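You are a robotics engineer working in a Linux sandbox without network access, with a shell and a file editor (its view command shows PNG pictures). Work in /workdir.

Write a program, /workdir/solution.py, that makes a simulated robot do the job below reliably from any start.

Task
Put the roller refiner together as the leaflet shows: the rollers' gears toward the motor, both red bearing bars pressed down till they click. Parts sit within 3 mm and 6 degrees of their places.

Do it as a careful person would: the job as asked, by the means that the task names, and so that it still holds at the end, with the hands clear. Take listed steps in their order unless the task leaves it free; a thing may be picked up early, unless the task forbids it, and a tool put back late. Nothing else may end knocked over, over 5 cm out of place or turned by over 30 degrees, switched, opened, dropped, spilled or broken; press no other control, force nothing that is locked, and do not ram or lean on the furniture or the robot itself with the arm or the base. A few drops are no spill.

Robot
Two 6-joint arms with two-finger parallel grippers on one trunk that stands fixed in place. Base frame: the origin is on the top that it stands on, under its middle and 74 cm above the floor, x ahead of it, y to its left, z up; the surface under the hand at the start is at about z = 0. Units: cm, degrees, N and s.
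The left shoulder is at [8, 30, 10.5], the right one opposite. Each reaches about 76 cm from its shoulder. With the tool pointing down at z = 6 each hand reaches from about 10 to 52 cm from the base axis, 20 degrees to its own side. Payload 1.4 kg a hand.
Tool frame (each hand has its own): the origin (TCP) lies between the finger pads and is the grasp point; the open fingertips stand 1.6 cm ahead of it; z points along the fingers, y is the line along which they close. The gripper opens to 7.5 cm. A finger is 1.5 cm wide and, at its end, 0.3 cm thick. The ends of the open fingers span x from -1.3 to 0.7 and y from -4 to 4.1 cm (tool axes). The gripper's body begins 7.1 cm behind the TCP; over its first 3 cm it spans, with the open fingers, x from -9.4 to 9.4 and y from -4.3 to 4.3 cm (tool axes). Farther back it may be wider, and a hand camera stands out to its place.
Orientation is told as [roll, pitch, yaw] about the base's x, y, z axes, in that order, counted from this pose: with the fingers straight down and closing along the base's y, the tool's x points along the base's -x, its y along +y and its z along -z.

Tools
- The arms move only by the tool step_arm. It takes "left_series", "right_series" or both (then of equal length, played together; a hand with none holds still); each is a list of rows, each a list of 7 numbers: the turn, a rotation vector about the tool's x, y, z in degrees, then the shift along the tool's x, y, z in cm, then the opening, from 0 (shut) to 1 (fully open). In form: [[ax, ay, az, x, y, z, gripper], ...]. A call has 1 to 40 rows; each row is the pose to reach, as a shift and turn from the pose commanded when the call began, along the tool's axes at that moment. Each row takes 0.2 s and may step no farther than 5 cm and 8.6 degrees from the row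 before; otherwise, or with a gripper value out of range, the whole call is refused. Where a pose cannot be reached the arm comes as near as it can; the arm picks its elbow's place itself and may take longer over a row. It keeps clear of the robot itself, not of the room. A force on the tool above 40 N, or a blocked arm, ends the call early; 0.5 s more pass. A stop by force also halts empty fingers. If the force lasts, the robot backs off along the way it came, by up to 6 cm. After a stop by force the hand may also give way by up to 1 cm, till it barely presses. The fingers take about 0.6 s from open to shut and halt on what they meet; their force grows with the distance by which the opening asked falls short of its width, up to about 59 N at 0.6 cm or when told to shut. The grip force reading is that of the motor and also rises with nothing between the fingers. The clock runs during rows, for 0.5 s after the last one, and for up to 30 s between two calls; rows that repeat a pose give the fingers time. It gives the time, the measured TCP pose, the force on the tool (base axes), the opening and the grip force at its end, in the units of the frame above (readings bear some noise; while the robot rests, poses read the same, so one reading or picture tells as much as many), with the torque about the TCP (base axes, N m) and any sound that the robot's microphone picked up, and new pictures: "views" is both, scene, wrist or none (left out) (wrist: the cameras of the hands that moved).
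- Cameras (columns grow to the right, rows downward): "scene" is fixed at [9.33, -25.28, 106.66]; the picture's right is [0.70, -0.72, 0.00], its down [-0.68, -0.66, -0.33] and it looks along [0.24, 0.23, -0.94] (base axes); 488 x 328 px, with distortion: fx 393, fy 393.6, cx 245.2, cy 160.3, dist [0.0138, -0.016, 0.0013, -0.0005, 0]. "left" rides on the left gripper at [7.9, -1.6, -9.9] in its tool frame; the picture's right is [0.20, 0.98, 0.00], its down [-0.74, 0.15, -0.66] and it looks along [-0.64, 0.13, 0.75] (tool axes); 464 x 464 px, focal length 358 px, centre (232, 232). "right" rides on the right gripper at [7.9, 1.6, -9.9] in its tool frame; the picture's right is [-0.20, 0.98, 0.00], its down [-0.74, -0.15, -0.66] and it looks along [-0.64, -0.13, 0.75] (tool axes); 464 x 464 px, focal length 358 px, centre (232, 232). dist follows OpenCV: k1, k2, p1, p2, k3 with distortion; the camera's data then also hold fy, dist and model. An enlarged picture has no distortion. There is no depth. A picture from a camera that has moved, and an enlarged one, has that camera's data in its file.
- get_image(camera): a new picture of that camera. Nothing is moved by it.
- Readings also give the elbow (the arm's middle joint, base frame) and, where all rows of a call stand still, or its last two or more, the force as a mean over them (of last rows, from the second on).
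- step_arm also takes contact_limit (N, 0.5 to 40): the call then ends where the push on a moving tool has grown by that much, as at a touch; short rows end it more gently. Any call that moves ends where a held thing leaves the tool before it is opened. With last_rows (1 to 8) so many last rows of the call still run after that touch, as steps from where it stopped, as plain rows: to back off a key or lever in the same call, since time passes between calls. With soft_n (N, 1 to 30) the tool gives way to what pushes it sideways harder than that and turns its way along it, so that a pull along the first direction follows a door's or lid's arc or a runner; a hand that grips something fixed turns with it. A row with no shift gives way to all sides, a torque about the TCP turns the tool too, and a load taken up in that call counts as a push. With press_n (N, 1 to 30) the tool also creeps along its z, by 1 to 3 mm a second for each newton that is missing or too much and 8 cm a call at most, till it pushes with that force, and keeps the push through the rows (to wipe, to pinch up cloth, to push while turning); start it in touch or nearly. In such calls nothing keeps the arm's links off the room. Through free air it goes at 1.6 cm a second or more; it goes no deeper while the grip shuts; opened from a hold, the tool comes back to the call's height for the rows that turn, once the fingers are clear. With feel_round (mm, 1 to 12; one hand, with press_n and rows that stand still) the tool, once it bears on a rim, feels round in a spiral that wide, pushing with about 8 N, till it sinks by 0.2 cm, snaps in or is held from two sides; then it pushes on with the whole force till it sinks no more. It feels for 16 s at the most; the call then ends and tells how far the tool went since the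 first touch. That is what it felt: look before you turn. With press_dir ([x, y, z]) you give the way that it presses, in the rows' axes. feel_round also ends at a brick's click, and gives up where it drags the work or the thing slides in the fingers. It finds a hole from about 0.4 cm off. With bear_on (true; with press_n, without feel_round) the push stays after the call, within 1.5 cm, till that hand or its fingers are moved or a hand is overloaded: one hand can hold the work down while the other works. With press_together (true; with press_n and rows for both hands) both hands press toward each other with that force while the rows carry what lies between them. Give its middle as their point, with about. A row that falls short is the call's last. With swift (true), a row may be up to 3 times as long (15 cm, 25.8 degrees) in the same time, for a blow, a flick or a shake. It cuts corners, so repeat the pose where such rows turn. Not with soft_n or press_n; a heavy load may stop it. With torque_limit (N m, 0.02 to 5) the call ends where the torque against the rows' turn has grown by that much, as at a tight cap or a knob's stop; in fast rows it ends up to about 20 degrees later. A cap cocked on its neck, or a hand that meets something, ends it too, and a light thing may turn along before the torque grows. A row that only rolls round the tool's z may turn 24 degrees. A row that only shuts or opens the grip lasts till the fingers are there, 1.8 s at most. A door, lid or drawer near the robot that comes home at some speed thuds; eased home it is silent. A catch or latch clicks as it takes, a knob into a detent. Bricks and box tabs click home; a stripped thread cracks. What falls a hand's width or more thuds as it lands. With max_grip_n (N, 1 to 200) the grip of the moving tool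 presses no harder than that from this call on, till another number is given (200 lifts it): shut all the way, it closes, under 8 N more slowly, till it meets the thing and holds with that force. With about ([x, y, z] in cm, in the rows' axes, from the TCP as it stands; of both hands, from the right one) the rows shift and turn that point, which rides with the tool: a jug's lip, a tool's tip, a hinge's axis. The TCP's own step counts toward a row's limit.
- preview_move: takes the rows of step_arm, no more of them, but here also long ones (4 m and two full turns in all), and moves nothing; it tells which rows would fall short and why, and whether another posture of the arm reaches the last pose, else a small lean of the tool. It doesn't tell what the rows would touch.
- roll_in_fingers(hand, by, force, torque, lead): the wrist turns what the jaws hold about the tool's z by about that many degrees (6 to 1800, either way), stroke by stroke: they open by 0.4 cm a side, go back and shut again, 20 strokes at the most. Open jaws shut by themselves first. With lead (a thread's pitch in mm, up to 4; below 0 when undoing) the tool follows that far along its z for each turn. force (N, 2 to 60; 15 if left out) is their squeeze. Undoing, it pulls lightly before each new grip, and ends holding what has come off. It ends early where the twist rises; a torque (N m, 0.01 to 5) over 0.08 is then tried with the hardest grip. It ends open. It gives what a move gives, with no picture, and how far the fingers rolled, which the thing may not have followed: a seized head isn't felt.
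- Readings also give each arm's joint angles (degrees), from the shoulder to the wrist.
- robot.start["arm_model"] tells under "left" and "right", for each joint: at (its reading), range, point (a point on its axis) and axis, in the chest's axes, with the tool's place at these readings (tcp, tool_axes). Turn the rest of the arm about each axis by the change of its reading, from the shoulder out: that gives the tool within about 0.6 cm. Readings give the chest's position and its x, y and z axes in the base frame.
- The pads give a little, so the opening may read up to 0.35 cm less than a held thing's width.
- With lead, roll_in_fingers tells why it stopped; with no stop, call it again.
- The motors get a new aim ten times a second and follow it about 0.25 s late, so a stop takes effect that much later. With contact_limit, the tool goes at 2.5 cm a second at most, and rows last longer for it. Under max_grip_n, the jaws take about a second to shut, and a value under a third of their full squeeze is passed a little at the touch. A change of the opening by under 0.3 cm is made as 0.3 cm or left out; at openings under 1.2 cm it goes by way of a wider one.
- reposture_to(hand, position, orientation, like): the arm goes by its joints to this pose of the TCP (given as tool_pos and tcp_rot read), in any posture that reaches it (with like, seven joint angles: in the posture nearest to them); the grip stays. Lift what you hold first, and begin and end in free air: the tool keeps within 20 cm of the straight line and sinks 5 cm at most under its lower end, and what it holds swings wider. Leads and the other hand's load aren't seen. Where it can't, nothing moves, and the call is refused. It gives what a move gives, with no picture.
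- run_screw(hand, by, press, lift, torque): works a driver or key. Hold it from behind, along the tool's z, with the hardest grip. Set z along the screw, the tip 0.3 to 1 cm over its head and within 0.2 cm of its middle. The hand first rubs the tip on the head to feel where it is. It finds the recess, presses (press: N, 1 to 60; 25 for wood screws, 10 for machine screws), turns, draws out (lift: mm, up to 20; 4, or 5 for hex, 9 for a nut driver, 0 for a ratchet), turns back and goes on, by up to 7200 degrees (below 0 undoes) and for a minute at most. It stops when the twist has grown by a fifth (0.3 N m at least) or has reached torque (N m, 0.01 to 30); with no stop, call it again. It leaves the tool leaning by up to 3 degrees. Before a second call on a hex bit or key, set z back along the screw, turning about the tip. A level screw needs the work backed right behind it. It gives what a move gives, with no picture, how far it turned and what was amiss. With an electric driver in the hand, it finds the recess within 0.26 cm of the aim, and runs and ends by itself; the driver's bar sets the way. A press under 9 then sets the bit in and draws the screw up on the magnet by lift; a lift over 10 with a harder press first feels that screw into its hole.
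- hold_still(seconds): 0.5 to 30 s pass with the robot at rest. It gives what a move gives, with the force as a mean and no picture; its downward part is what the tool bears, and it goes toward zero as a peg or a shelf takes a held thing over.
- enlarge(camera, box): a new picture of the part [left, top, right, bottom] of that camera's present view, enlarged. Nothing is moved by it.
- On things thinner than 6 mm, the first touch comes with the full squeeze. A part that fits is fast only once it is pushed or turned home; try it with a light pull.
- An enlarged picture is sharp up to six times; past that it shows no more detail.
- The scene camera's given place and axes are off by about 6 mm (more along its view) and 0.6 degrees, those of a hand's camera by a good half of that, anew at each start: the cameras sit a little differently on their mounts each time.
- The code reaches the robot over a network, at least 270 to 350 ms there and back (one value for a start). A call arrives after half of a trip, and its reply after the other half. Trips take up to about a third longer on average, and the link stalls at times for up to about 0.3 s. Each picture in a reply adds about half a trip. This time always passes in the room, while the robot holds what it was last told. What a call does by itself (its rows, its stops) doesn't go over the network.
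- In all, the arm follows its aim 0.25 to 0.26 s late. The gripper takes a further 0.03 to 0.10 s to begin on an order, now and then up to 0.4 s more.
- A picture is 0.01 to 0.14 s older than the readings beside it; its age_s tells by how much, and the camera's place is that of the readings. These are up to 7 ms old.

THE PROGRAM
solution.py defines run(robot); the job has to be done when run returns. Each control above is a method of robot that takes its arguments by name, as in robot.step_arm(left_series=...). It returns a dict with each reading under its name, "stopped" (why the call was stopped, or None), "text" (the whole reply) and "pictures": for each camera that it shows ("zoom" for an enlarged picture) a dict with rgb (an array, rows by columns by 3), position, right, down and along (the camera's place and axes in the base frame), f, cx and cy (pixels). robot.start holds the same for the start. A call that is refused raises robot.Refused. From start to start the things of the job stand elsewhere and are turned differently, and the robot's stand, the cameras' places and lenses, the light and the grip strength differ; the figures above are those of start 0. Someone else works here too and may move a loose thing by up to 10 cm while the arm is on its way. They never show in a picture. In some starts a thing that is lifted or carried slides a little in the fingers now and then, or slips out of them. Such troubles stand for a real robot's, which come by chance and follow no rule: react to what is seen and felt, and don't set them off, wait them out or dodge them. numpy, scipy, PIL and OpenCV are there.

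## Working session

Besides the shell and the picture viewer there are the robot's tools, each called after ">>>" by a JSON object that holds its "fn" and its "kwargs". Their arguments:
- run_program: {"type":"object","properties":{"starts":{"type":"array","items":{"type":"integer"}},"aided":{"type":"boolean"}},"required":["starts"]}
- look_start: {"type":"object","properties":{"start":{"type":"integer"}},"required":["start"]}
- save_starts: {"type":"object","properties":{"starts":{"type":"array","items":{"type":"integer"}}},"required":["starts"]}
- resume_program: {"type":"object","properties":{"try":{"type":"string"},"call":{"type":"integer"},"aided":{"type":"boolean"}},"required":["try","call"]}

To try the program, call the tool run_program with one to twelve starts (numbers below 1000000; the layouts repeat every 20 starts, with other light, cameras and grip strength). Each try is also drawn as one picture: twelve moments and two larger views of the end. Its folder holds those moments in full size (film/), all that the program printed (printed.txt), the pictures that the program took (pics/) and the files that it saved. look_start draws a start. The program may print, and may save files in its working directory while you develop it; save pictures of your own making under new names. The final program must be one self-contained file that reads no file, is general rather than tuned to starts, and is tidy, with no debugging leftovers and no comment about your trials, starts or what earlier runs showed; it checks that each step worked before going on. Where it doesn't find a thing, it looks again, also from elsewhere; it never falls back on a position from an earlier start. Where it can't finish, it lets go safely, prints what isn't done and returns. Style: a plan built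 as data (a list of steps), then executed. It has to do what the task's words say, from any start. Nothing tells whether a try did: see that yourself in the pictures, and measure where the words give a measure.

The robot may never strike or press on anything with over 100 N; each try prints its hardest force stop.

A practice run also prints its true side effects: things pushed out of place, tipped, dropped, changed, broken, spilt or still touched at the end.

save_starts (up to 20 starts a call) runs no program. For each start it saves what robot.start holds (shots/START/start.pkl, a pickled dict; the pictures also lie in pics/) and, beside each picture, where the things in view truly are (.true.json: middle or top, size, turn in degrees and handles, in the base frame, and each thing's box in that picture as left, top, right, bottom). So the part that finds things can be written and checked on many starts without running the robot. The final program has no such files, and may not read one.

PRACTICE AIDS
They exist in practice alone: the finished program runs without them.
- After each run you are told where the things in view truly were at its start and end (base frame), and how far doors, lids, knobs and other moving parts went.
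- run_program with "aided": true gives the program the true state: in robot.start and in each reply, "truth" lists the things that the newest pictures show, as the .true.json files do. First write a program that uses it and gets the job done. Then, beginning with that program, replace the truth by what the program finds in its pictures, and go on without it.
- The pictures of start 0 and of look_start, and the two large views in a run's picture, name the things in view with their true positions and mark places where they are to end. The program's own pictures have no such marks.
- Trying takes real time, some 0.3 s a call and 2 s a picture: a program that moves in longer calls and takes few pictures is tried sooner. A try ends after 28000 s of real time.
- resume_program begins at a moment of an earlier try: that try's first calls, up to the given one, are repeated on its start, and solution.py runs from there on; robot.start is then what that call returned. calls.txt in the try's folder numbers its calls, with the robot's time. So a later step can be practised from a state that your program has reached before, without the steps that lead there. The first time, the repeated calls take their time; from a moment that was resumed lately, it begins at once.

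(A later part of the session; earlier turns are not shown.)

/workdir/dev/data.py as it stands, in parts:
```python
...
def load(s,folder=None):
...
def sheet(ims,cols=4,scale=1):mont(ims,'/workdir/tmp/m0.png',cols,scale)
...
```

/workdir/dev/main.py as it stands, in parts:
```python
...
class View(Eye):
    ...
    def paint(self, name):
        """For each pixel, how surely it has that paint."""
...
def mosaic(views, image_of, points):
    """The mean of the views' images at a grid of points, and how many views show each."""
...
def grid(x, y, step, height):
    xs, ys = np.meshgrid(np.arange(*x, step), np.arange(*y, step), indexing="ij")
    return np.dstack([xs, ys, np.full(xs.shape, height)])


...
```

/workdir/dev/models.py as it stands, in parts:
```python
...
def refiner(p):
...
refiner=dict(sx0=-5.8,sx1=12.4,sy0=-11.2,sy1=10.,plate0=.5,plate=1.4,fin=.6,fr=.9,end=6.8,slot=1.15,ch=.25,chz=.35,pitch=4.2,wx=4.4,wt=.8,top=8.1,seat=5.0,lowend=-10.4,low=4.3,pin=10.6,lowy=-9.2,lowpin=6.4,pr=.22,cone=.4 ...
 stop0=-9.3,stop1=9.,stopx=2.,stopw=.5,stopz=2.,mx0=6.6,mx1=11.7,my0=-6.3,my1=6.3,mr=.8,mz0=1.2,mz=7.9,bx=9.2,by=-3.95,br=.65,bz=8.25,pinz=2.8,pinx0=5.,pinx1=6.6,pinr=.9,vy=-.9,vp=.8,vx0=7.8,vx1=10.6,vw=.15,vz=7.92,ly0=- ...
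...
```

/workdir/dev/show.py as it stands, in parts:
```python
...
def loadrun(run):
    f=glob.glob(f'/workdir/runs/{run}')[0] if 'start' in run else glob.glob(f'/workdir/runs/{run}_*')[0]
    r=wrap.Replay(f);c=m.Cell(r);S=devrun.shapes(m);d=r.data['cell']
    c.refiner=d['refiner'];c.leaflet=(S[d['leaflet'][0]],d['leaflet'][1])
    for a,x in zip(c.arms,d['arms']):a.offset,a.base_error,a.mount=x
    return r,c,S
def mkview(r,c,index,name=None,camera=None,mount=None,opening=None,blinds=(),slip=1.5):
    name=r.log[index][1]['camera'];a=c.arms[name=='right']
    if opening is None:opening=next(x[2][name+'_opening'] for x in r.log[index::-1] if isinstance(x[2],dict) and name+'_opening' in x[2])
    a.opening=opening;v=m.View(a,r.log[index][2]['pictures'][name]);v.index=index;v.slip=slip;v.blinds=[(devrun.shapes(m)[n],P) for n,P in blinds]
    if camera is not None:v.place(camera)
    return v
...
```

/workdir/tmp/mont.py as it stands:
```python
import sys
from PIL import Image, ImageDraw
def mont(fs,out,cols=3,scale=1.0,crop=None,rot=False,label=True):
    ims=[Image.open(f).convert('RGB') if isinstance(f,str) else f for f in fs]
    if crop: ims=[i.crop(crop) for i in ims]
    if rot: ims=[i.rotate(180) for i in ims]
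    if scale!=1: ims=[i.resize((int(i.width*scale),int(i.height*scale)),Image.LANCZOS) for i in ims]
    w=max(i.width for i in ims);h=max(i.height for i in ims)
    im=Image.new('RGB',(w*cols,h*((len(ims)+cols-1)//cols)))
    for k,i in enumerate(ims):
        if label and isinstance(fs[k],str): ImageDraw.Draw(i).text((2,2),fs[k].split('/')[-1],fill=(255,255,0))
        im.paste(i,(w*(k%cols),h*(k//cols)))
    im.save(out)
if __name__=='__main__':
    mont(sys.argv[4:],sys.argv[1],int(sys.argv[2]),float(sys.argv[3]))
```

```bash
cd /workdir; cat > tmp/u4.py <<'E'
from data import *
D=pickle.load(open('tmp/lab.pkl','rb'))
for sh in('PAN','CHUTE','ROLLER','BAR','HOPPER'):
    for tag in('recognise','sight_part','refit','gauge'):
        G=[d for d in D if d['shape']==sh and d['tag']==tag and d['e']<1.1];
        if G:print(sh,tag,len(G),*[f"{k} {np.percentile([d[k] for d in G],[0,10,50]).round(2)}" for k in('score','worth','weak','steel')])
    for d in D:
        if d['shape']==sh and d['e']>=1.1 and d['worth']>3.5:print('    BAD',d['run'][-3:],d['i'],d['tag'],*[f"{k} {d[k]:.2f}" for k in('e','score','worth','weak','steel','low')],d['n'])
E
./py tmp/u4.py
```

```text
PAN recognise 9 score [0.24 0.24 0.25] worth [ 9.74  9.84 11.67] weak [0.11 0.15 0.21] steel [0.67 0.86 0.94]
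PAN sight_part 14 score [0.24 0.26 0.28] worth [ 5.24  7.24 10.02] weak [0.14 0.15 0.18] steel [0.15 0.82 0.9 ]
PAN refit 12 score [0.26 0.29 0.39] worth [ 6.83  8.09 12.26] weak [0.15 0.18 0.32] steel [0.57 0.7  0.89]
PAN gauge 78 score [0.18 0.21 0.25] worth [4.   4.85 7.36] weak [0.05 0.09 0.18] steel [0.3  0.48 0.72]
    BAD 131 39 sight_part e 1.35 score 0.47 worth 15.59 weak 0.27 steel 0.92 low 0.55 1
    BAD 131 40 sight_part e 1.34 score 0.45 worth 15.25 weak 0.28 steel 0.92 low 0.52 1
    BAD 131 41 sight_part e 1.22 score 0.41 worth 18.96 weak 0.17 steel 0.90 low 0.68 2
    BAD 131 42 refit e 1.40 score 0.35 worth 10.48 weak 0.15 steel 0.84 low 0.72 1
    BAD 131 43 refit e 1.26 score 0.40 worth 12.82 weak 0.18 steel 0.97 low 7.74 1
    BAD 135 42 recognise e 7.21 score 0.17 worth 4.19 weak 0.08 steel 0.83 low 0.42 4
    BAD 135 60 sight_part e 3.74 score 0.27 worth 6.68 weak 0.04 steel 0.94 low 0.25 1
    BAD 135 61 sight_part e 2.53 score 0.24 worth 5.77 weak 0.01 steel 1.00 low -0.02 1
    BAD 135 62 sight_part e 2.40 score 0.29 worth 8.61 weak 0.01 steel 0.96 low 0.76 1
    BAD 135 63 sight_part e 2.41 score 0.26 worth 10.37 weak 0.02 steel 0.93 low 1.05 2
    BAD 135 64 refit e 1.96 score 0.27 worth 7.76 weak 0.00 steel 0.88 low 1.10 1
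    BAD 135 65 sight_part e 1.92 score 0.25 worth 6.14 weak 0.01 steel 0.95 low 0.63 1
    BAD 135 66 sight_part e 1.93 score 0.23 worth 8.01 weak 0.00 steel 0.95 low 0.78 2
    BAD 135 67 refit e 1.91 score 0.30 worth 8.61 weak 0.01 steel 0.92 low 0.77 1
    BAD 135 68 sight_part e 1.16 score 0.31 worth 9.25 weak 0.21 steel 0.97 low 0.37 1
    BAD 138 72 recognise e 38.63 score 0.30 worth 3.54 weak 0.04 steel 0.64 low -2.84 1
    BAD 138 73 recognise e 41.76 score 0.26 worth 3.85 weak 0.19 steel 0.63 low -2.50 1
    BAD 138 75 recognise e 32.77 score 0.50 worth 6.29 weak 0.33 steel 0.27 low -2.45 1
    BAD 138 76 recognise e 41.97 score 0.35 worth 3.77 weak 0.01 steel 0.91 low -3.08 1
    BAD 138 81 recognise e 78.16 score 0.30 worth 5.36 weak 0.07 steel 0.35 low -0.16 1
    BAD 138 82 recognise e 7.75 score 0.42 worth 9.12 weak 0.07 steel -1.00 low -0.29 4
    BAD 138 83 recognise e 75.49 score 0.22 worth 5.53 weak 0.03 steel 0.10 low -1.42 3
    BAD 138 84 recognise e 26.08 score 0.35 worth 11.91 weak 0.13 steel -1.00 low -0.53 4
    BAD 138 92 recognise e 17.52 score 0.33 worth 5.62 weak 0.14 steel 0.33 low 10.50 1
    BAD 138 96 recognise e 74.42 score 0.20 worth 3.51 weak -0.01 steel 0.64 low -1.31 1
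    BAD 138 98 recognise e 74.97 score 0.21 worth 5.05 weak 0.09 steel 0.35 low -1.42 2
    BAD 138 99 recognise e 8.41 score 0.41 worth 13.63 weak 0.27 steel -1.00 low 0.01 4
    BAD 138 100 recognise e 7.78 score 0.46 worth 8.42 weak 0.02 steel 0.00 low -0.91 1
    BAD 138 103 recognise e 8.87 score 0.26 worth 7.77 weak 0.04 steel -1.00 low -0.62 4
    BAD 138 106 recognise e 8.44 score 0.46 worth 6.48 weak 0.00 steel -1.00 low 0.27 1
    BAD 138 108 recognise e 77.45 score 0.48 worth 7.60 weak 0.08 steel 0.75 low -0.09 1
    BAD 138 109 recognise e 74.46 score 0.22 worth 6.39 weak 0.06 steel 0.32 low -1.81 3
    BAD 138 110 recognise e 8.15 score 0.27 worth 4.64 weak 0.06 steel 0.00 low 1.00 1
    BAD 138 118 recognise e 6.85 score 0.39 worth 7.74 weak 0.10 steel -1.00 low -0.09 1
    BAD 138 120 recognise e 8.43 score 0.23 worth 5.73 weak 0.12 steel 0.60 low 7.32 2
    BAD 138 122 recognise e 7.36 score 0.41 worth 9.20 weak 0.25 steel -1.00 low -0.37 2
    BAD 138 123 recognise e 7.68 score 0.35 worth 6.91 weak 0.21 steel -1.00 low -0.06 2
    BAD 138 126 recognise e 18.72 score 0.20 worth 3.88 weak 0.03 steel 0.11 low 5.61 2
    BAD 138 128 recognise e 7.57 score 0.46 worth 9.87 weak 0.16 steel -1.00 low -0.09 2
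    BAD 138 129 recognise e 76.49 score 0.18 worth 3.60 weak 0.08 steel 0.42 low -1.29 3
    BAD 138 130 recognise e 71.22 score 0.20 worth 6.52 weak 0.04 steel 0.35 low -1.12 4
    BAD 138 131 recognise e 70.37 score 0.18 worth 5.70 weak 0.02 steel 0.21 low -1.13 4
    BAD 138 135 recognise e 9.79 score 0.24 worth 6.80 weak 0.15 steel 0.55 low 11.34 2
    BAD 138 136 recognise e 7.65 score 0.49 worth 11.82 weak 0.23 steel -1.00 low -0.91 4
    BAD 138 137 recognise e 7.61 score 0.39 worth 8.49 weak 0.25 steel 0.25 low 1.71 1
    BAD 138 142 recognise e 7.15 score 0.20 worth 6.34 weak 0.10 steel 0.34 low 1.19 4
    BAD 138 145 recognise e 7.44 score 0.37 worth 6.96 weak 0.09 steel -1.00 low -0.04 1
    BAD 138 146 recognise e 27.73 score 0.34 worth 5.18 weak 0.18 steel 0.08 low -0.20 1
    BAD 138 147 recognise e 7.62 score 0.49 worth 8.60 weak 0.01 steel 0.01 low -0.20 1
    BAD 138 150 recognise e 8.21 score 0.37 worth 12.38 weak 0.05 steel 0.00 low -1.09 4
CHUTE recognise 8 score [0.35 0.36 0.38] worth [12.88 12.93 13.76] weak [0.22 0.24 0.3 ] steel [0.61 0.66 0.75]
CHUTE sight_part 14 score [0.12 0.21 0.41] worth [ 0.58  3.79 10.41] weak [0.04 0.13 0.28] steel [0.49 0.63 0.71]
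CHUTE refit 13 score [0.39 0.42 0.48] worth [ 9.75 11.   14.43] weak [0.24 0.26 0.42] steel [0.6  0.61 0.78]
CHUTE gauge 45 score [0.22 0.29 0.36] worth [3.64 4.45 9.21] weak [0.04 0.12 0.27] steel [0.08 0.11 0.35]
    BAD 135 52 recognise e 75.15 score 0.38 worth 6.17 weak 0.27 steel 0.72 low -0.09 2
    BAD 135 53 recognise e 53.18 score 0.20 worth 4.50 weak 0.16 steel 0.77 low -1.20 4
    BAD 135 58 recognise e 74.97 score 0.41 worth 6.14 weak 0.00 steel 0.63 low 0.07 1
    BAD 137 37 recognise e 99.00 score 0.40 worth 4.57 weak -0.09 steel 0.30 low 1.52 1
    BAD 137 38 recognise e 99.00 score 0.37 worth 3.65 weak -0.03 steel 0.60 low 1.25 1
ROLLER recognise 25 score [0.35 0.37 0.42] worth [ 8.93 10.68 13.72] weak [0.19 0.25 0.37] steel [0.46 0.77 0.85]
ROLLER sight_part 36 score [0.36 0.39 0.42] worth [ 8.08  9.14 11.88] weak [0.13 0.17 0.31] steel [0.54 0.68 0.83]
ROLLER refit 36 score [0.44 0.44 0.46] worth [12.24 12.36 13.35] weak [0.26 0.33 0.43] steel [0.29 0.35 0.5 ]
ROLLER gauge 130 score [0.34 0.38 0.43] worth [ 7.13  9.38 13.46] weak [0.09 0.31 0.37] steel [0.28 0.4  0.58]
    BAD 134 33 recognise e 1.13 score 0.49 worth 8.86 weak 0.19 steel 0.24 low 0.97 4
    BAD 134 38 recognise e 1.58 score 0.37 worth 6.71 weak 0.19 steel 0.87 low 0.38 4
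BAR recognise 14 score [0.42 0.5  0.56] worth [12.81 15.42 22.34] weak [0.3  0.39 0.5 ] steel [0. 0. 0.]
BAR sight_part 50 score [0.41 0.47 0.58] worth [ 8.01 11.11 14.51] weak [0.17 0.28 0.47] steel [0. 0. 0.]
BAR refit 49 score [0.31 0.49 0.56] worth [ 5.39 10.21 14.08] weak [0.06 0.38 0.45] steel [0. 0. 0.]
BAR gauge 59 score [0.42 0.48 0.54] worth [11.58 14.2  17.37] weak [0.29 0.38 0.45] steel [0. 0. 0.]
HOPPER recognise 8 score [0.33 0.36 0.38] worth [15.14 15.44 18.34] weak [0.03 0.22 0.34] steel [0. 0. 0.]
HOPPER sight_part 11 score [0.41 0.44 0.51] worth [13.05 13.1  19.52] weak [0.34 0.37 0.45] steel [0. 0. 0.]
HOPPER refit 10 score [0.47 0.48 0.51] worth [16.79 16.98 18.04] weak [0.41 0.41 0.46] steel [0. 0. 0.]
HOPPER gauge 27 score [0.31 0.36 0.47] worth [ 9.28 11.85 21.08] weak [0.17 0.25 0.41] steel [0.   0.   0.01]
    BAD 131 191 sight_part e 5.94 score 0.19 worth 5.06 weak 0.05 steel 0.00 low 0.77 2
```

```bash
cd /workdir; cat > tmp/u5.py <<'E'
from show import *
import itertools
ims=[]
for run in sys.argv[1:]:
    r,c,S=loadrun(run);recs=r.data['recs']
    last=min(v[0] for x in recs if x['tag']=='sight_part' for v in x['views'])
    V=[mkview(r,c,i) for i in range(last) if r.log[i][0]=='get_image']
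    G=m.grid((-4,c.refiner[0,3]+25),(-72,54),.5,1.8)
    rgb=np.dstack([m.mosaic(V,lambda v:np.float32(v.rgb[...,k]),G)[0] for k in range(3)])
    p,n=m.mosaic(V,lambda v:v.paint('steel'),G)
    im=np.uint8(np.vstack([rgb[::-1,::-1],np.dstack([p*np.minimum(n,1)*255]*2+[np.minimum(n,4)*40])[::-1,::-1]]))
    ims.append(Image.fromarray(cv2.resize(im,None,fx=2.4,fy=2.4)))
sheet(ims,3)
E
./py tmp/u5.py 022_start135 022_start137 022_start138 022_start124 022_start131 022_start133
```

```text
(no output)
```

View /workdir/tmp/m0.png

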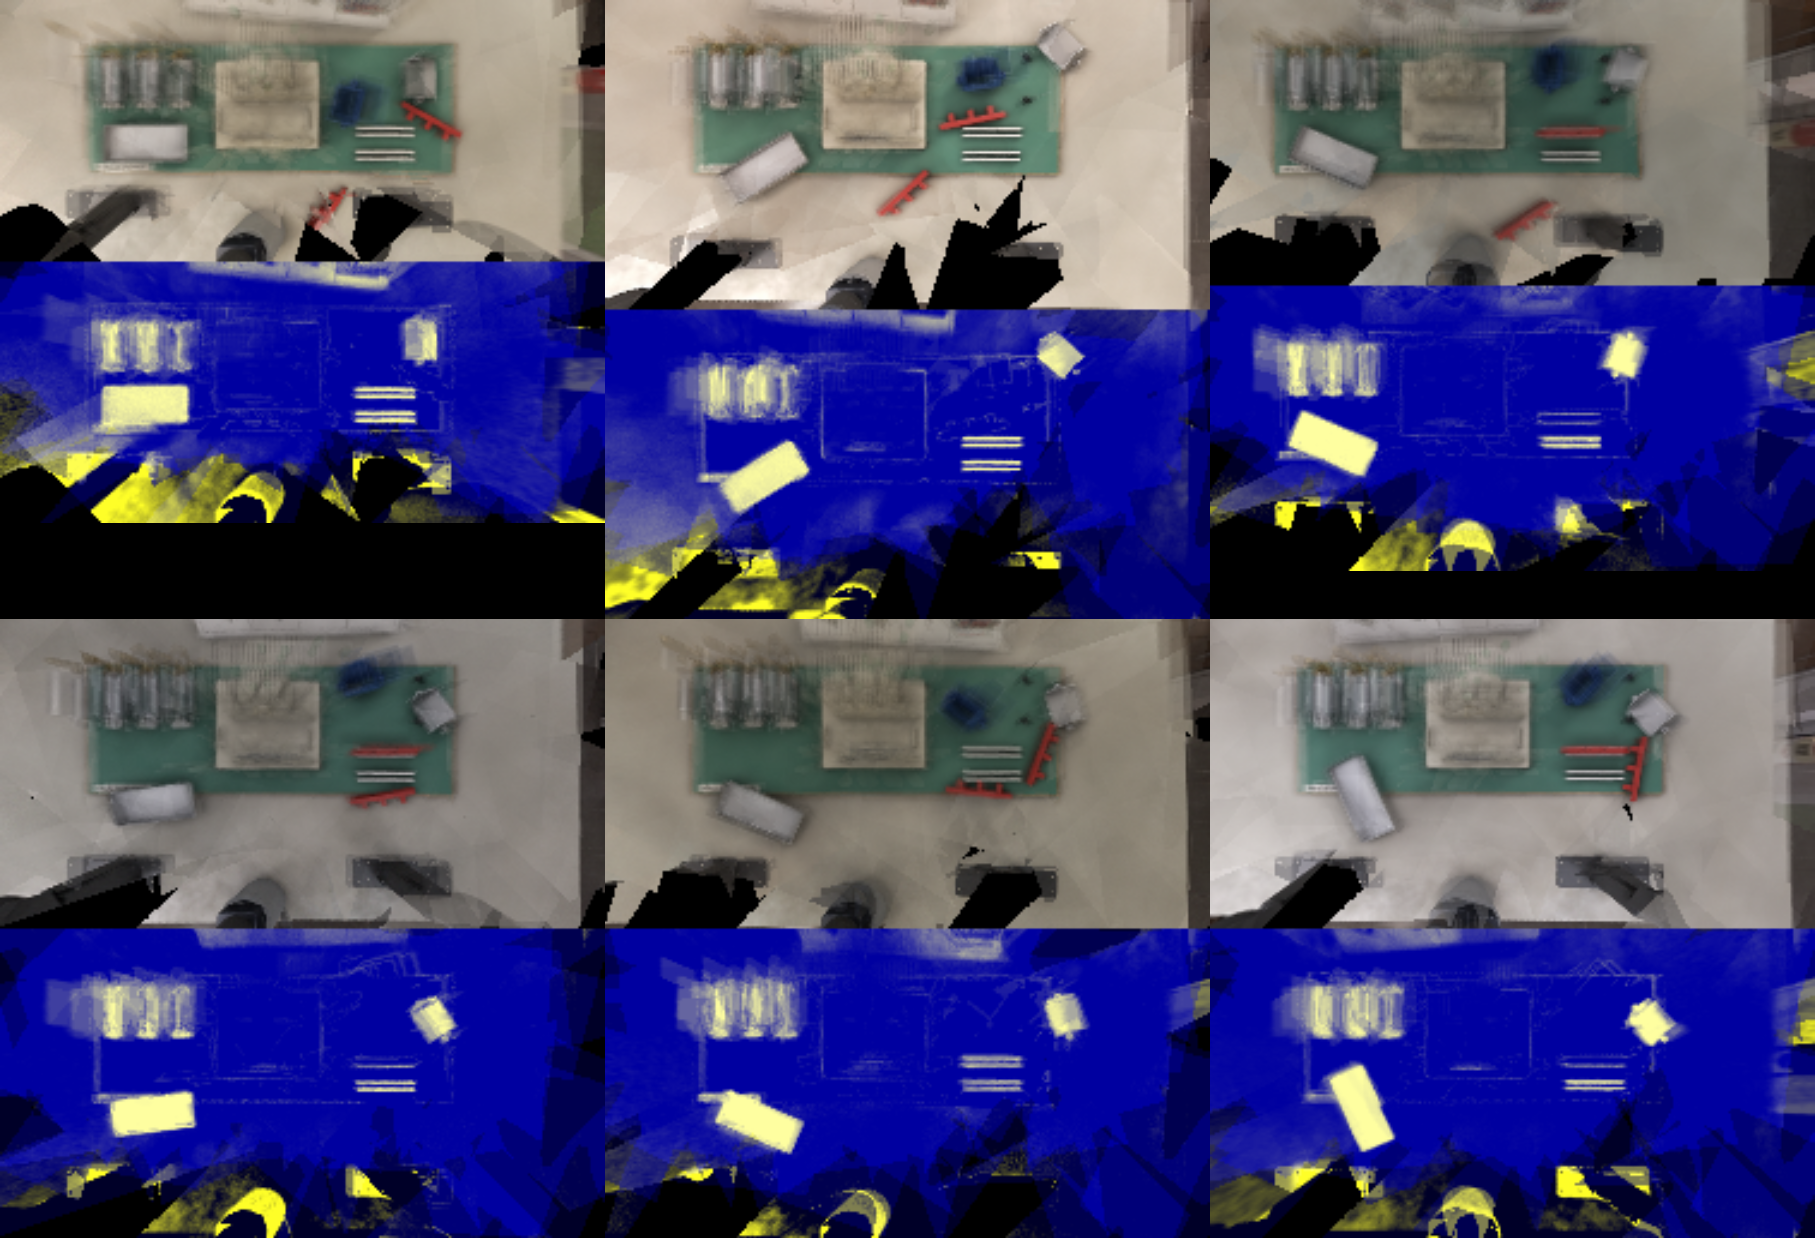

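```bash
cd /workdir; for s in 124 131 133 134 135 137 138; do echo == $s; ./tr 022_start$s | awk '/Step: lay a roller into the slots on/{exit} {print}' | awk '/set_jaws.*(1.30|1.50|2.50) ->/{n=NR} {a[NR]=$0} END{for(i=n-13;i<=n+9;i++)print a[i]}' | grep -v "refiner REFINER" | cut -c1-150; done; python3 -c "
import json;d=json.load(open('/workdir/start0/pics/000_scene.true.json')) if __import__('os').path.exists('/workdir/start0/pics/000_scene.true.json') else None;print(d)"; ls shots | head -3; cat shots/0/pics/*scene.true.json 2>/dev/null | head -c 2500
```

```text
== 124
[167] fit#70 gauge PAN s 0.33 w 8.4 moved [0.12 -0.04 0.14] [0.9 1.4 -0.6]
[167] at [0.03 -0.04 3.38] yaw -90.5 up [-1. -1.3] true [0. 0. 3.3] yaw 180 tilt 1
[173] r settle6 0.15 to [35.28 -9.96 5.26] err [0.04 0.06 0.08] 0.23deg F [-0. 0. -2.] sag [0.01 -0.12 -0.03 0.07 0.07 -0.04]
[174] r approach1 0.74 to [35.28 -9.96 4.61] err [0.05 0.02 0.03] 0.30deg F [0. 0. 2.]
[175] r approach1 0.68 to [35.28 -9.96 3.96] err [0.06 0.14 0.45] 0.24deg F [1. 1. 5.]
[177] fit#73 gauge PAN s 0.30 w 6.7 moved [0.02 -0.07 0.09] [0.4 -0.2 -0.4]
[177] at [0.09 0.08 2.34] yaw -90.5 up [-0.4 0.5] true [0.1 0.1 2.3] yaw 180 tilt 1
[177] fit#74 gauge PAN s 0.28 w 6.2 moved [-0. -0. 0.] [0.1 -0.1 -0.1]
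[177] at [0.09 0.07 2.34] yaw -90.6 up [-0.5 0.5] true [0.1 0.1 2.3] yaw 180 tilt 1
[179] set_jaws right 2.50 -> 2.52 0.0s
[180] r approach1 7.48 to [32.33 -9.87 11.28] err [-0.14 -0.09 -0.21] 0.35deg F [0. -1. -2.]
[182] fit#77 gauge PAN s 0.27 w 7.1 moved [0.11 0.11 0.18] [-0. -0.2 -0.3]
[182] at [0.11 0.11 2.28] yaw -90.3 up [0. 0.2] true [0.2 0.1 2.2] yaw 180 tilt 0
[182] sits pan True 0.5s



== 131
[164] fit#70 gauge PAN s 0.28 w 7.0 moved [0.04 0.07 0.08] [0.2 -0.3 0.]
[164] at [-0.22 -0.07 3.28] yaw 90.1 up [0.2 -0.] true [0. 0. 3.3] yaw 2 tilt 1
[170] r settle6 0.32 to [36.96 6.92 5.71] err [-0.12 -0.03 -0.17] 0.41deg F [-2. -2. -2.] sag [-0.09 0. -0.04 -1.1 0.02 -0.87]
[171] r approach1 0.49 to [36.96 6.92 5.06] err [-0.14 -0.05 -0.11] 0.17deg F [-1. 1. 1.]
[172] r approach1 0.56 to [36.96 6.92 4.41] err [-0.14 -0.04 0.33] 0.08deg F [-1. 3. 3.]
[174] fit#73 gauge PAN s 0.21 w 4.0 moved [-0.03 0. 0.05] [0.2 -0.4 0.4]
[174] at [-0.18 -0.04 2.18] yaw 90.4 up [0.2 -0.4] true [0. 0. 2.2] yaw 2 tilt 0
[174] fit#74 gauge PAN s 0.22 w 4.6 moved [0.02 0.01 0.01] [0. 0. 0.5]
[174] at [-0.16 -0.03 2.18] yaw 90.9 up [0.2 -0.4] true [0. 0. 2.2] yaw 2 tilt 0
[176] set_jaws right 2.50 -> 2.52 0.0s
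[177] r approach1 7.54 to [32.4 6.66 10.8] err [-0. 0.03 -0.39] 0.51deg F [-1. 0. -2.]
[179] fit#77 gauge PAN s 0.25 w 6.6 moved [-0.08 -0.04 0.12] [-0.1 -0.8 1.4]
[179] at [-0.08 -0.04 2.22] yaw 91.4 up [-0.2 -0.8] true [0. -0.1 2.2] yaw 2 tilt 0
[179] sits pan True 0.5s



== 133
[148] fit#72 gauge PAN s 0.31 w 9.1 moved [0.02 0.05 -0.07] [0. 0.1 0.3]
[148] at [0.06 0.05 2.95] yaw 90.3 up [-0.1 0.1] true [0.1 0. 2.9] yaw 180 tilt 1
[154] l settle6 0.27 to [34.83 6.83 5.4] err [-0.07 -0.04 0.01] 0.13deg F [-1. 2. -2.] sag [0.09 -0.03 -0.02 -0.02 -0.02 0.04]
[155] l approach1 0.67 to [34.83 6.83 4.75] err [-0.03 -0.01 0.05] 0.12deg F [-0. 0. -1.]
[156] l approach1 0.70 to [34.83 6.83 4.1] err [0.06 -0.05 0.28] 0.41deg F [0. 0. 2.]
[158] fit#75 gauge PAN s 0.26 w 6.7 moved [-0. -0.07 0.1] [-0.2 -0.1 -0.1]
[158] at [-0.12 -0.12 2.22] yaw 90.0 up [-0.4 -0.4] true [-0.1 -0.2 2.2] yaw 180 tilt 0
[158] fit#76 gauge PAN s 0.26 w 6.7 moved [-0. -0. 0.01] [-0.1 0. -0.]
[158] at [-0.12 -0.12 2.23] yaw 90.0 up [-0.5 -0.4] true [-0.1 -0.2 2.2] yaw 180 tilt 0
[160] set_jaws left 2.50 -> 2.52 0.0s
[161] l approach1 7.52 to [31.99 6.85 11.31] err [-0.1 0.07 -0.13] 0.36deg F [-1. 2. -2.]
[163] fit#79 gauge PAN s 0.30 w 9.4 moved [-0.09 -0.17 0.12] [-0.4 -0.5 -0.1]
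[163] at [-0.09 -0.17 2.22] yaw 89.9 up [-0.4 -0.5] true [-0.1 -0.1 2.2] yaw 180 tilt 0
[163] sits pan True 0.5s



== 134
[121] fit#66 gauge PAN s 0.32 w 9.0 moved [0.02 0.02 0.07] [-0.3 1.5 -0.1]
[121] at [0.14 0.02 3.17] yaw -90.1 up [0.4 -1.3] true [0.1 0. 3.1] yaw 0 tilt 0
[127] r settle6 0.21 to [34.66 -29.91 5.23] err [-0. 0.01 0.03] 0.09deg F [-1. 0. -2.] sag [-0.07 0.03 0.02 -0.15 -0.13 -0.1]
[128] r approach1 0.68 to [34.66 -29.91 4.58] err [0.01 0.07 -0.09] 0.07deg F [2. 0. 2.]
[129] r approach1 0.56 to [34.66 -29.91 3.93] err [-0.02 0. 0.5] 0.07deg F [-0. 0. 6.]
[131] fit#69 gauge PAN s 0.28 w 6.8 moved [0.04 0.02 0.07] [-0.2 -0.1 -0.2]
[131] at [0.03 0.02 2.37] yaw -90.2 up [0.2 0.] true [0. 0. 2.3] yaw 0 tilt 1
[131] fit#70 gauge PAN s 0.28 w 6.9 moved [0. 0. 0.01] [-0. 0.1 0.]
[131] at [0.04 0.02 2.37] yaw -90.2 up [0.2 -0.] true [0. 0. 2.3] yaw 0 tilt 1
[133] set_jaws right 2.50 -> 2.52 0.0s
[134] r approach1 7.46 to [32.06 -30.03 11.47] err [-0.05 0.14 -0.11] 0.32deg F [0. 0. -1.]
[136] fit#73 gauge PAN s 0.25 w 7.1 moved [0.04 -0.02 0.18] [-0.5 0.2 -0.7]
[136] at [0.04 -0.02 2.28] yaw -90.7 up [0.5 -0.2] true [0.1 0. 2.2] yaw 0 tilt 0
[136] sits pan True 0.4s



== 135
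[185] fit#85 gauge PAN s 0.29 w 7.5 moved [-0.1 -0.02 0.09] [-0.2 0.6 -0.1]
[185] at [-0.04 0.04 3.4] yaw -90.2 up [0. -0.5] true [0. 0. 3.4] yaw 0 tilt 1
[185] fit#86 gauge PAN s 0.29 w 7.3 moved [0. 0. 0.] [0. 0. -0.]
[185] at [-0.04 0.04 3.4] yaw -90.3 up [-0. -0.6] true [0. 0. 3.4] yaw 0 tilt 1
[188] r settle3 0.31 to [25.74 -9.93 5.29] err [-0.01 -0.01 0.01] 0.17deg F [-1. -0. -2.] sag [-0.05 0.14 0.01 0.12 0.05 0.05]
[189] r approach1 0.66 to [25.74 -9.93 4.64] err [-0.05 -0.06 -0.11] 0.22deg F [-0. 0. 0.]
[190] r approach1 0.55 to [25.74 -9.93 3.99] err [0.04 0.07 0.46] 0.31deg F [-0. 0. 6.]
[192] fit#89 gauge PAN s 0.23 w 4.6 moved [-0.04 -0.09 -0.01] [0.8 -0.9 -0.5]
[192] at [0.04 -0.02 2.28] yaw -90.7 up [-1. 1.1] true [0.2 0. 2.3] yaw 0 tilt 0
[192] fit#90 gauge PAN s 0.22 w 4.4 moved [0. -0. -0.01] [0.2 0. -0.]
[192] at [0.05 -0.02 2.27] yaw -90.8 up [-1.1 1.] true [0.2 0. 2.3] yaw 0 tilt 0
[194] set_jaws right 2.50 -> 2.53 0.0s
[195] r approach1 7.51 to [22.85 -10.01 11.36] err [-0.06 -0.17 -0.08] 0.30deg F [0. 0. -1.]
[197] fit#93 gauge PAN s 0.23 w 5.7 moved [0.13 0.06 0.16] [0.2 -0.3 -0.3]
[197] at [0.13 0.06 2.26] yaw -90.3 up [-0.2 0.3] true [0.2 0.1 2.2] yaw 0 tilt 0
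[197] sits pan True 0.5s



== 137
[117] fit#56 gauge PAN s 0.32 w 8.6 moved [-0.06 0.02 0.03] [0.2 0.5 -0.4]
[117] at [-0.02 -0.1 3.12] yaw -90.4 up [-0.2 -0.3] true [0. -0.1 3.1] yaw 0 tilt 1
[117] fit#57 gauge PAN s 0.33 w 8.7 moved [0. 0. 0.02] [0. 0.4 -0.1]
[117] at [-0.02 -0.1 3.14] yaw -90.6 up [-0.2 -0.7] true [0. -0.1 3.1] yaw 0 tilt 1
[123] r settle6 0.13 to [35.14 -9.96 5.26] err [-0.06 0.03 0.07] 0.18deg F [-2. -1. -3.] sag [0.01 0.08 -0.11 0.09 0.01 0.01]
[124] r approach1 0.72 to [35.14 -9.96 4.61] err [-0.05 0.05 -0.01] 0.09deg F [-0. -0. 0.]
[125] r approach1 0.64 to [35.14 -9.96 3.96] err [0. 0.06 0.43] 0.08deg F [1. 1. 5.]
[127] fit#60 gauge PAN s 0.30 w 7.6 moved [0.1 -0.08 0.04] [0.4 0.3 -0.4]
[127] at [0.1 -0.02 2.27] yaw -90.4 up [-0.4 -0.3] true [0.1 0. 2.2] yaw 0 tilt 0
[129] set_jaws right 2.50 -> 2.52 0.0s
[130] r approach1 7.51 to [32.2 -9.99 11.29] err [-0.05 -0. -0.05] 0.31deg F [1. 1. -3.]
[132] fit#63 gauge PAN s 0.28 w 8.4 moved [0.11 0. 0.15] [0.3 -0.3 -0.1]
[132] at [0.11 0. 2.25] yaw -90.1 up [-0.3 0.3] true [0.1 0. 2.2] yaw 0 tilt 0
[132] sits pan True 0.5s



== 138
[115] fit#51 gauge PAN s 0.21 w 4.7 moved [-0.1 0.06 0.03] [0.2 -0.1 -0.4]
[115] at [-0.02 -0.03 3.19] yaw 89.6 up [0.1 -0.2] true [0. 0. 3.2] yaw 0 tilt 1
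[115] fit#52 gauge PAN s 0.21 w 4.9 moved [-0.01 -0. -0.] [0.1 -0.1 -0.1]
[115] at [-0.03 -0.03 3.19] yaw 89.5 up [0.1 -0.3] true [0. 0. 3.2] yaw 0 tilt 1
[117] l settle2 0.12 to [29.82 11.94 5.62] err [-0.01 0.04 0.01] 0.14deg F [-0. 0. -3.] sag [-0.05 0.28 -0.37 0.08 -0.06 -0.04]
[118] l approach1 0.66 to [29.82 11.94 4.97] err [0.09 -0.08 -0.04] 0.35deg F [-0. 2. -1.]
[119] l approach1 0.62 to [29.82 11.94 4.32] err [0.13 -0.12 0.47] 0.27deg F [-1. 1. 5.]
[121] fit#55 gauge PAN s 0.23 w 5.2 moved [0.08 0.06 0.05] [0.2 -0.3 -0.1]
[121] at [0.17 -0.05 2.31] yaw 89.7 up [0.2 -0.2] true [0.3 0. 2.3] yaw 0 tilt 1
[123] set_jaws left 2.50 -> 2.55 0.0s
[124] l approach1 7.48 to [27.56 12. 11.89] err [-0.19 -0.13 0.06] 0.47deg F [0. 1. -2.]
[126] fit#58 gauge PAN s 0.22 w 6.1 moved [0.2 -0.08 0.13] [-0.4 -0.6 -0.2]
[126] at [0.2 -0.08 2.23] yaw 89.8 up [-0.4 -0.6] true [0.3 0. 2.2] yaw 0 tilt 0
[127] travel right to [25.7 -43.07 26.2] qerr [0.1 0.3 -0.37 0.26 -0.28 0.15] 0.0s
[128] travel left to [25.54 5.25 17.58] qerr [0.24 -0.49 0.64 -0.47 -0.1 -0.47] 0.0s
[130] travel left to [30.03 8.62 18.47] qerr [-0.21 0.5 -0.24 -0.15 -0.34 -0.61] 0.0s
None
0
1
10
{"time_s": 0.0, "things": [{"name": "drip pan", "centre": [30.3, 23.0, 1.7], "size": [17.0, 7.4, 1.6], "yaw": -90.0, "tilt": 0, "foot_top_z": [0.9, 2.5], "box": [146, 95, 203, 150]}, {"name": "refiner roller", "centre": [42.6, 16.0, 4.0], "size": [4.0, 4.0, 11.8], "yaw": -90.0, "tilt": 90, "foot_top_z": [2.0, 6.0], "box": [206, 88, 240, 121]}, {"name": "refiner roller", "centre": [42.6, 23.0, 4.0], "size": [4.0, 4.0, 11.8], "yaw": -90.0, "tilt": 90, "foot_top_z": [2.0, 6.0], "box": [189, 73, 224, 105]}, {"name": "refiner roller", "centre": [42.6, 30.0, 4.0], "size": [4.0, 4.0, 11.8], "yaw": -90.0, "tilt": 90, "foot_top_z": [2.0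, 6.0], "box": [173, 65, 207, 90]}, {"name": "feed hopper", "centre": [45.2, -21.7, 3.0], "size": [5.4, 9.9, 4.2], "yaw": -66.0, "tilt": 0, "foot_top_z": [0.9, 5.1], "box": [312, 173, 340, 208]}, {"name": "take-off chute", "centre": [49.5, -39.2, 1.7], "size": [6.3, 9.9, 4.1], "yaw": 82.0, "tilt": 21, "foot_top_z": [-1.5, 4.9], "box": [369, 210, 403, 243]}, {"name": "bearing bar", "centre": [36.3, -25.3, 1.5], "size": [13.6, 1.2, 2.9], "yaw": -99.0, "tilt": 90, "foot_top_z": [0.9, 2.1], "box": [292, 204, 317, 233]}, {"name": "bearing bar", "centre": [15.2, -9.2, 0.6], "size": [13.6, 1.2, 2.9], "yaw": -123.0, "tilt": 90, "foot_top_z": [0.0, 1.2], "box": [204, 213, 222, 265]}, {"name": "roller refiner", "centre": [38.1, -2.1, 6.2], "size": [21.8, 18.8, 10.6], "yaw": -90.0, "tilt": 0, "foot_top_z": [0.9, 11.5], "box": [206, 117, 304, 210]}, {"name": "roller kit board", "centre": [37.5, -2.5, 2.2], "size": [76.0, 28.0, 4.3], "yaw": -90.0, "tilt": 0, "foot_top_z": [0.0, 4.3], "box": [130, 56, 378, 302]}, {"name": "refiner leaflet", "centre": [65.5, 1.2, 13.3], "size": [42.0, 19.3, 26.5], "yaw": -93.0, "tilt": 0, "foot_top_z": [0.0, 26.5], "box": [240, -7, 409, 163]}]}
```

```bash
cd /workdir; cat runs/022_start124/printed.txt | tail -8; ./tr 022_start124 "Step: set the chute" | grep -v "refiner REFINER" | cut -c1-140 | head -120
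```

```text
Step: press that bar till it clicks
Step: set the hopper on the tall pins
Step: set the chute on the low pins
  setback: the chute isn't where it was
  setback: the chute doesn't go in
Step: take the hands away
The refiner is put together.
calls 690 pics 180 real 3014 cpu 171
[500] ## Step: set the chute on the low pins
[500] plan_pick 2.6 right g101 open 2.6 part [40.79 -36.57 1.81] 0.3s
[501] travel left to [25.76 43.61 26.71] qerr [-0.54 -0.03 0.3 -0.57 -0.18 -0.56] 0.0s
[502] travel right to [44.67 -35.59 11.11] qerr [0.38 -0.73 -0.5 -0. -0.19 -0.32] 0.1s
[503] fit#199 part CHUTE s 0.18 w 2.6 moved [-0.08 -0.07 -0.27] [0.8 0.9 -1.2]
[503] ## setback: the chute isn't where it was
[507] r approach1 0.16 to [44.88 -35.34 11.78] err [-0.05 0.12 -0.04] 0.23deg F [0. 1. 0.]
[509] travel right to [36.53 -24.15 20.76] qerr [-0.13 0.92 -0.71 0.12 -0.14 -0.23] 0.0s
[511] travel right to [32.5 -40.19 16.58] qerr [0.15 0.27 -0.12 0.63 0.69 -0.76] 0.0s
[513] travel right to [25.59 -37.05 15.57] qerr [0.24 -0.23 -0.23 0.15 0.67 -1.02] 0.0s
[514] fit#200 recognise CHUTE s 0.38 w 13.0 moved [-0.05 -0. 0.3] [1.7 0.5 -0.3]
[514] spot chute [40.93 -36.83 0.94] 2.2s
[514] plan_pick 1.1 right g46 open 2.6 part [40.93 -36.83 0.94] 0.5s
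[515] travel right to [39.23 -40.56 10.86] qerr [-0.11 -0.7 0.49 -0.35 -0.32 0.4] 0.0s
[516] fit#201 part CHUTE s 0.41 w 10.1 moved [0.05 -0.07 0.08] [-0.2 -0.5 0.1]
[518] r settle2 5.01 to [39.16 -40.6 6.04] err [-0. -0.04 -0.2] 0.07deg F [-1. 1. 0.] sag [0.07 -0.13 -0.23 0.34 0.04 0.11]
[519] fit#202 part CHUTE s 0.46 w 18.3 moved [-0. -0.07 -0.01] [-0.1 0.1 -0.1]
[524] r settle5 0.20 to [39.16 -40.66 6.04] err [-0.05 0.02 -0.14] 0.20deg F [3. -2. 1.] sag [-0.01 -0.06 -0.2 0.09 -0.04 -0.11]
[525] r approach1 2.46 to [39.14 -40.67 3.44] err [0.04 -0.07 0.06] 0.08deg F [-1. 0. 1.]
[526] set_jaws right 0.00 -> 0.12 0.0s
[527] fit#203 refit CHUTE s 0.50 w 15.0 moved [-0.01 0.02 -0.02] [0.1 0.1 -0.1]
[527] at [5.72 -35.53 0.79] yaw -54.8 up [19.3 -0.5] true [6.2 -35.2 0.9] yaw 35 tilt 19 inhand [2.06 3.65 1.74]
[528] r approach1 6.83 to [39.17 -40.71 10.29] err [-0.09 0.11 -0.01] 0.19deg F [-2. 1. -4.]
[529] fit#204 refit CHUTE s 0.51 w 15.6 moved [-0. 0. -0.01] [0. 0.1 0.1]
[529] at [5.63 -35.4 7.66] yaw -54.8 up [19. -0.6] true [6.1 -35.1 7.6] yaw 35 tilt 19 inhand [2.06 3.65 1.75]
[530] travel right to [31.59 -13.43 15.47] qerr [-0.6 0.3 -0.54 0.33 0.14 -0.74] 0.1s
[532] r settle2 0.35 to [31.59 -13.43 15.47] err [0.08 0.04 0.19] 0.16deg F [2. -0. -1.] sag [-0.02 -0.12 0.2 -0.12 0. -0.15]
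[533] travel left to [22.57 -6.05 14.04] qerr [0.48 -0.21 0.18 -0.53 0.58 0.51] 0.2s
[533] watch 1 camera [-24.86 -7.22 14.37] own [-1.99 -7.81 27.29] 1.2s
[535] fit#207 gauge CHUTE s 0.59 w 12.4 moved [-0.01 0.06 0.16] [0.2 -0.1 -0.2]
[535] at [0.07 -9.35 13.99] yaw -90.3 up [-0.3 0.2] true [0.2 -9.4 13.9] yaw 0 tilt 0
[540] r settle5 0.36 to [31.61 -13.5 15.33] err [0. 0.02 0.] 0.18deg F [1. 1. -0.] sag [-0.09 0.06 -0.21 0.15 0.04 -0.15]
[541] r approach1 1.01 to [31.61 -13.5 14.32] err [0.05 -0.02 0.04] 0.28deg F [1. 1. 0.]
[542] r approach1 1.05 to [31.61 -13.5 13.32] err [0.01 -0.01 0.06] 0.10deg F [1. 0. 1.]
[543] r approach1 1.06 to [31.61 -13.5 12.31] err [0.06 0.03 0.05] 0.16deg F [1. -0. 2.]
[544] r approach1 1.06 to [31.61 -13.5 11.3] err [0.07 -0.03 -0.01] 0.13deg F [-0. 2. -0.]
[545] r approach1 1.00 to [31.61 -13.5 10.3] err [0.17 0.02 0.22] 0.44deg F [0. -0. 2.]
[546] r approach1 1.24 to [31.61 -13.5 9.29] err [0.11 0.19 0.79] 1.73deg F [-2. -2. 4.]
[547] r approach1 5.25 to [31.61 -13.5 15.33] err [0.08 0.07 0.28] 0.60deg F [-0. -2. -1.]
[549] fit#210 gauge CHUTE s 0.56 w 12.0 moved [-0.03 -0. 0.07] [0.1 -0.7 -0.2]
[549] at [0.04 -9.35 14.] yaw -89.8 up [-0.5 0.8] true [0.2 -9.4 13.9] yaw 0 tilt 1
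[552] r settle3 0.31 to [31.66 -13.51 15.31] err [0.01 0.04 -0.01] 0.19deg F [-1. -1. -3.] sag [0.03 -0.13 -0.02 0.2 0.06 -0.]
[553] r approach1 0.99 to [31.66 -13.51 14.3] err [0.08 0.02 0.15] 0.35deg F [-0. -1. -0.]
[554] r approach1 1.16 to [31.66 -13.51 13.29] err [0.03 -0.01 0.12] 0.05deg F [0. 0. -0.]
[555] r approach1 1.12 to [31.66 -13.51 12.29] err [-0.05 0.01 0.18] 0.07deg F [0. -0. 1.]
[556] r approach1 1.19 to [31.66 -13.51 11.28] err [-0.04 -0.02 0.18] 0.12deg F [0. 0. 0.]
[557] r approach1 1.19 to [31.66 -13.51 10.27] err [0.07 0.08 0.29] 0.36deg F [0. 0. 1.]
[558] r approach1 1.31 to [31.66 -13.51 9.27] err [0.07 0.22 0.94] 1.30deg F [-1. -3. 6.]
[559] r approach1 5.10 to [31.66 -13.51 15.31] err [-0.18 0.06 0.06] 0.49deg F [0. -1. -4.]
[561] fit#213 gauge CHUTE s 0.47 w 9.7 moved [-0.07 -0.04 0.04] [0.2 -0.4 0.]
[561] at [-0.25 -9.41 13.74] yaw -89.9 up [-0.7 0.4] true [0.1 -9.5 13.6] yaw 0 tilt 1
[566] r settle5 0.46 to [31.93 -13.47 15.3] err [-0.05 -0. 0.02] 0.17deg F [2. 0. 0.] sag [-0.02 -0.1 -0.07 0.15 0.07 -0.07]
[568] fit#216 gauge CHUTE s 0.49 w 10.0 moved [-0.04 0.07 -0.05] [0.4 -0.1 -0.]
[568] at [0.11 -9.39 13.6] yaw -90.1 up [-0.3 0.2] true [0.4 -9.4 13.5] yaw 0 tilt 1
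[570] r settle2 0.13 to [31.98 -13.53 15.38] err [-0. -0.02 0.03] 0.14deg F [-2. 1. -2.] sag [0.02 -0.19 0.09 -0.06 0.07 -0.05]
[571] r approach1 1.04 to [31.98 -13.53 14.37] err [0.05 0.07 0.04] 0.17deg F [1. 0. 2.]
[572] r approach1 1.05 to [31.98 -13.53 13.37] err [0. 0.05 0.09] 0.17deg F [0. 0. 1.]
[573] r approach1 1.10 to [31.98 -13.53 12.36] err [0.05 -0.02 0.01] 0.25deg F [1. 0. -0.]
[574] r approach1 1.02 to [31.98 -13.53 11.35] err [0.09 0.1 0.13] 0.35deg F [-0. -0. 0.]
[575] r approach1 1.14 to [31.98 -13.53 10.35] err [0.13 0.08 0.28] 0.58deg F [0. 0. 2.]
[576] r approach1 1.29 to [31.98 -13.53 9.34] err [0.07 0.24 0.92] 1.63deg F [-1. -2. 6.]
[577] r approach1 5.14 to [31.78 -13.53 15.38] err [-0.15 0.12 0.06] 0.48deg F [0. -1. -2.]
[579] fit#219 gauge CHUTE s 0.46 w 9.3 moved [-0.04 -0.04 0.06] [0.2 -0.4 -0.]
[579] at [-0.19 -9.36 13.78] yaw -90.0 up [-0.7 0.5] true [0.2 -9.4 13.6] yaw 0 tilt 1
[581] r settle2 0.11 to [31.63 -13.49 15.35] err [-0.01 -0.02 0.03] 0.32deg F [4. 1. 1.] sag [-0.01 0.08 -0.09 0.14 -0.03 -0.1]
[582] r approach1 1.04 to [31.63 -13.49 14.35] err [-0.08 -0.05 0.17] 0.31deg F [0. 0. 0.]
[583] r approach1 1.18 to [31.63 -13.49 13.34] err [-0.1 -0.03 -0.05] 0.32deg F [2. -1. 1.]
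[584] r approach1 0.97 to [31.63 -13.49 12.33] err [0. 0.02 -0.1] 0.37deg F [-1. 0. 1.]
[585] r approach1 0.91 to [31.63 -13.49 11.33] err [-0. 0.03 0.02] 0.37deg F [-1. 0. 0.]
[586] r approach1 1.03 to [31.63 -13.49 10.32] err [0.19 0.11 0.33] 0.56deg F [-0. -1. 3.]
[587] r approach1 1.35 to [31.63 -13.49 9.31] err [0.05 0.31 1.] 1.70deg F [-1. -3. 7.]
[588] r approach1 5.05 to [31.83 -13.49 15.35] err [-0.06 -0.04 0.1] 0.65deg F [-1. 0. -2.]
[590] fit#222 gauge CHUTE s 0.34 w 6.8 moved [0.29 0.17 -0.02] [-0.1 1.7 0.8]
[590] at [0.22 -9.3 13.72] yaw -89.1 up [-0.5 -1.9] true [0.2 -9.4 13.6] yaw 0 tilt 2
[595] r settle5 0.37 to [31.48 -13.41 15.26] err [-0.02 0.04 -0.02] 0.28deg F [-2. 1. -2.] sag [0.17 -0.04 -0.08 0.02 0.08 0.16]
[596] r approach1 0.99 to [31.48 -13.41 14.25] err [-0. 0.03 0.1] 0.11deg F [0. 0. 1.]
[597] r approach1 1.11 to [31.48 -13.41 13.24] err [-0.11 0.1 0.03] 0.10deg F [0. -1. 0.]
[598] r approach1 1.05 to [31.48 -13.41 12.24] err [0.04 0.09 -0.08] 0.07deg F [0. 0. 0.]
[599] r approach1 0.93 to [31.48 -13.41 11.23] err [0.03 0.05 -0.07] 0.06deg F [0. -0. -0.]
[600] r approach1 0.94 to [31.48 -13.41 10.22] err [0.09 0.18 0.23] 0.46deg F [-0. -1. 2.]
[601] r approach1 1.25 to [31.48 -13.41 9.22] err [0.22 0.35 0.87] 1.49deg F [-1. -1. 6.]
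[602] r approach1 5.21 to [31.48 -13.61 15.26] err [0.04 0.16 0.18] 0.31deg F [-0. 0. -2.]
[604] fit#225 gauge CHUTE s 0.55 w 11.6 moved [-0.08 -0.06 -0.02] [0.3 -0.7 -0.1]
[604] at [-0.05 -9.34 13.81] yaw -90.0 up [-0.5 0.8] true [0. -9.4 13.7] yaw 0 tilt 1
[608] r settle4 0.31 to [31.58 -13.75 15.33] err [-0.05 0.01 0.01] 0.10deg F [0. -0. -2.] sag [0.03 0.07 -0.26 0.15 0.08 0.04]
[609] r approach1 1.02 to [31.58 -13.75 14.33] err [0.13 -0.01 0.19] 0.46deg F [0. 0. 1.]
[610] r approach1 1.20 to [31.58 -13.75 13.32] err [0.18 0.07 0.2] 0.22deg F [-0. -1. 1.]
[611] r approach1 1.22 to [31.58 -13.75 12.31] err [0.09 0.05 0.1] 0.15deg F [-0. -0. 0.]
[612] r approach1 1.11 to [31.58 -13.75 11.31] err [0.12 0.02 -0.02] 0.10deg F [1. 0. 0.]
[613] r approach1 0.99 to [31.58 -13.75 10.3] err [0.12 0.06 0.13] 0.36deg F [0. -1. 2.]
[614] r approach1 1.15 to [31.58 -13.75 9.29] err [0.15 0.19 0.78] 1.48deg F [0. -1. 5.]
[615] r approach1 5.27 to [31.58 -13.55 15.33] err [-0.06 0.1 0.09] 0.41deg F [-0. 0. -3.]
[615] ## setback: the chute doesn't go in
[619] r approach1 0.16 to [31.58 -13.55 15.33] err [-0.03 0.01 -0.12] 0.47deg F [-2. -1. -3.]
[621] travel left to [25.76 43.61 26.71] qerr [-0.25 0.33 -0.16 -0.07 -0.29 -0.35] 0.1s
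[622] travel right to [31.59 -13.43 15.47] qerr [0.14 0.35 -0.3 0.23 0.19 0.25] 0.0s
[624] r settle2 0.07 to [31.59 -13.43 15.47] err [-0.04 0.05 -0.08] 0.19deg F [-1. -0. -2.] sag [-0.07 0.02 -0.21 0.15 0.07 -0.19]
[625] travel left to [33.05 5.51 19.93] qerr [0.23 -0. -0.31 0.01 -0.61 0.32] 0.0s
[625] watch 1 camera [1.29 11.85 30.3] own [-2.04 -7.8 27.] 1.0s
[627] fit#228 gauge CHUTE s 0.29 w 4.1 moved [0.06 -0.06 0.06] [0.1 0.2 -0.3]
[627] at [0.03 -9.46 13.6] yaw -90.4 up [-0.2 -0.4] true [0.1 -9.3 13.7] yaw 0 tilt 2
[628] r approach1 0.99 to [31.54 -13.39 14.4] err [0.04 0.06 0.1] 0.12deg F [4. -0. 0.]
[629] r approach1 1.11 to [31.54 -13.39 13.39] err [0.06 -0.03 0.09] 0.14deg F [0. -0. 0.]
[630] r approach1 1.10 to [31.54 -13.39 12.38] err [0.08 -0.05 0.01] 0.08deg F [-1. 1. 1.]
[631] r approach1 1.02 to [31.54 -13.39 11.38] err [0.09 -0.08 0.09] 0.09deg F [0. 0. -0.]
[632] r approach1 1.10 to [31.54 -13.39 10.37] err [0.16 -0.04 0.08] 0.28deg F [-0. 1. 2.]
[633] r approach1 1.10 to [31.54 -13.39 9.36] err [0.15 0.19 0.71] 1.23deg F [-0. -3. 5.]
[634] r approach1 5.33 to [31.54 -13.39 15.4] err [-0.01 -0.05 0.06] 0.40deg F [-0. 0. -2.]
[636] fit#231 gauge CHUTE s 0.30 w 4.2 moved [0. 0.02 -0.02] [0.1 0.1 -0.1]
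[636] at [-0.01 -9.46 13.69] yaw -89.9 up [-0.4 -0.1] true [0. -9.3 13.8] yaw 0 tilt 2
[637] r approach1 1.05 to [31.54 -13.41 14.41] err [0.05 -0.05 0.11] 0.34deg F [3. -0. 1.]
[638] r approach1 1.12 to [31.54 -13.41 13.4] err [0.01 -0.1 0.18] 0.24deg F [-0. -1. 1.]
[639] r approach1 1.19 to [31.54 -13.41 12.39] err [0.06 -0.02 0.06] 0.32deg F [0. -1. -1.]
[640] r approach1 1.07 to [31.54 -13.41 11.39] err [0.07 -0.09 -0.07] 0.24deg F [-0. -1. 0.]
[641] r approach1 0.94 to [31.54 -13.41 10.38] err [0.13 -0.04 0.1] 0.31deg F [-1. 1. 0.]
[642] r approach1 1.12 to [31.54 -13.41 9.37] err [0.25 0.14 0.62] 1.17deg F [-0. -3. 6.]
[643] r approach1 5.42 to [31.54 -13.41 15.41] err [-0.01 -0.03 0.06] 0.49deg F [0. -0. -2.]
[645] fit#234 gauge CHUTE s 0.29 w 4.0 moved [0.01 -0.03 0.04] [0.2 0.2 -0.1]
[645] at [0. -9.49 13.76] yaw -90.1 up [-0.6 -0.] true [0.1 -9.4 13.8] yaw 0 tilt 2
[648] r settle3 0.22 to [31.74 -13.41 15.41] err [-0.01 -0.01 0.1] 0.05deg F [-0. -0. -2.] sag [0.04 -0.16 0.11 -0.1 0.17 0.02]
```

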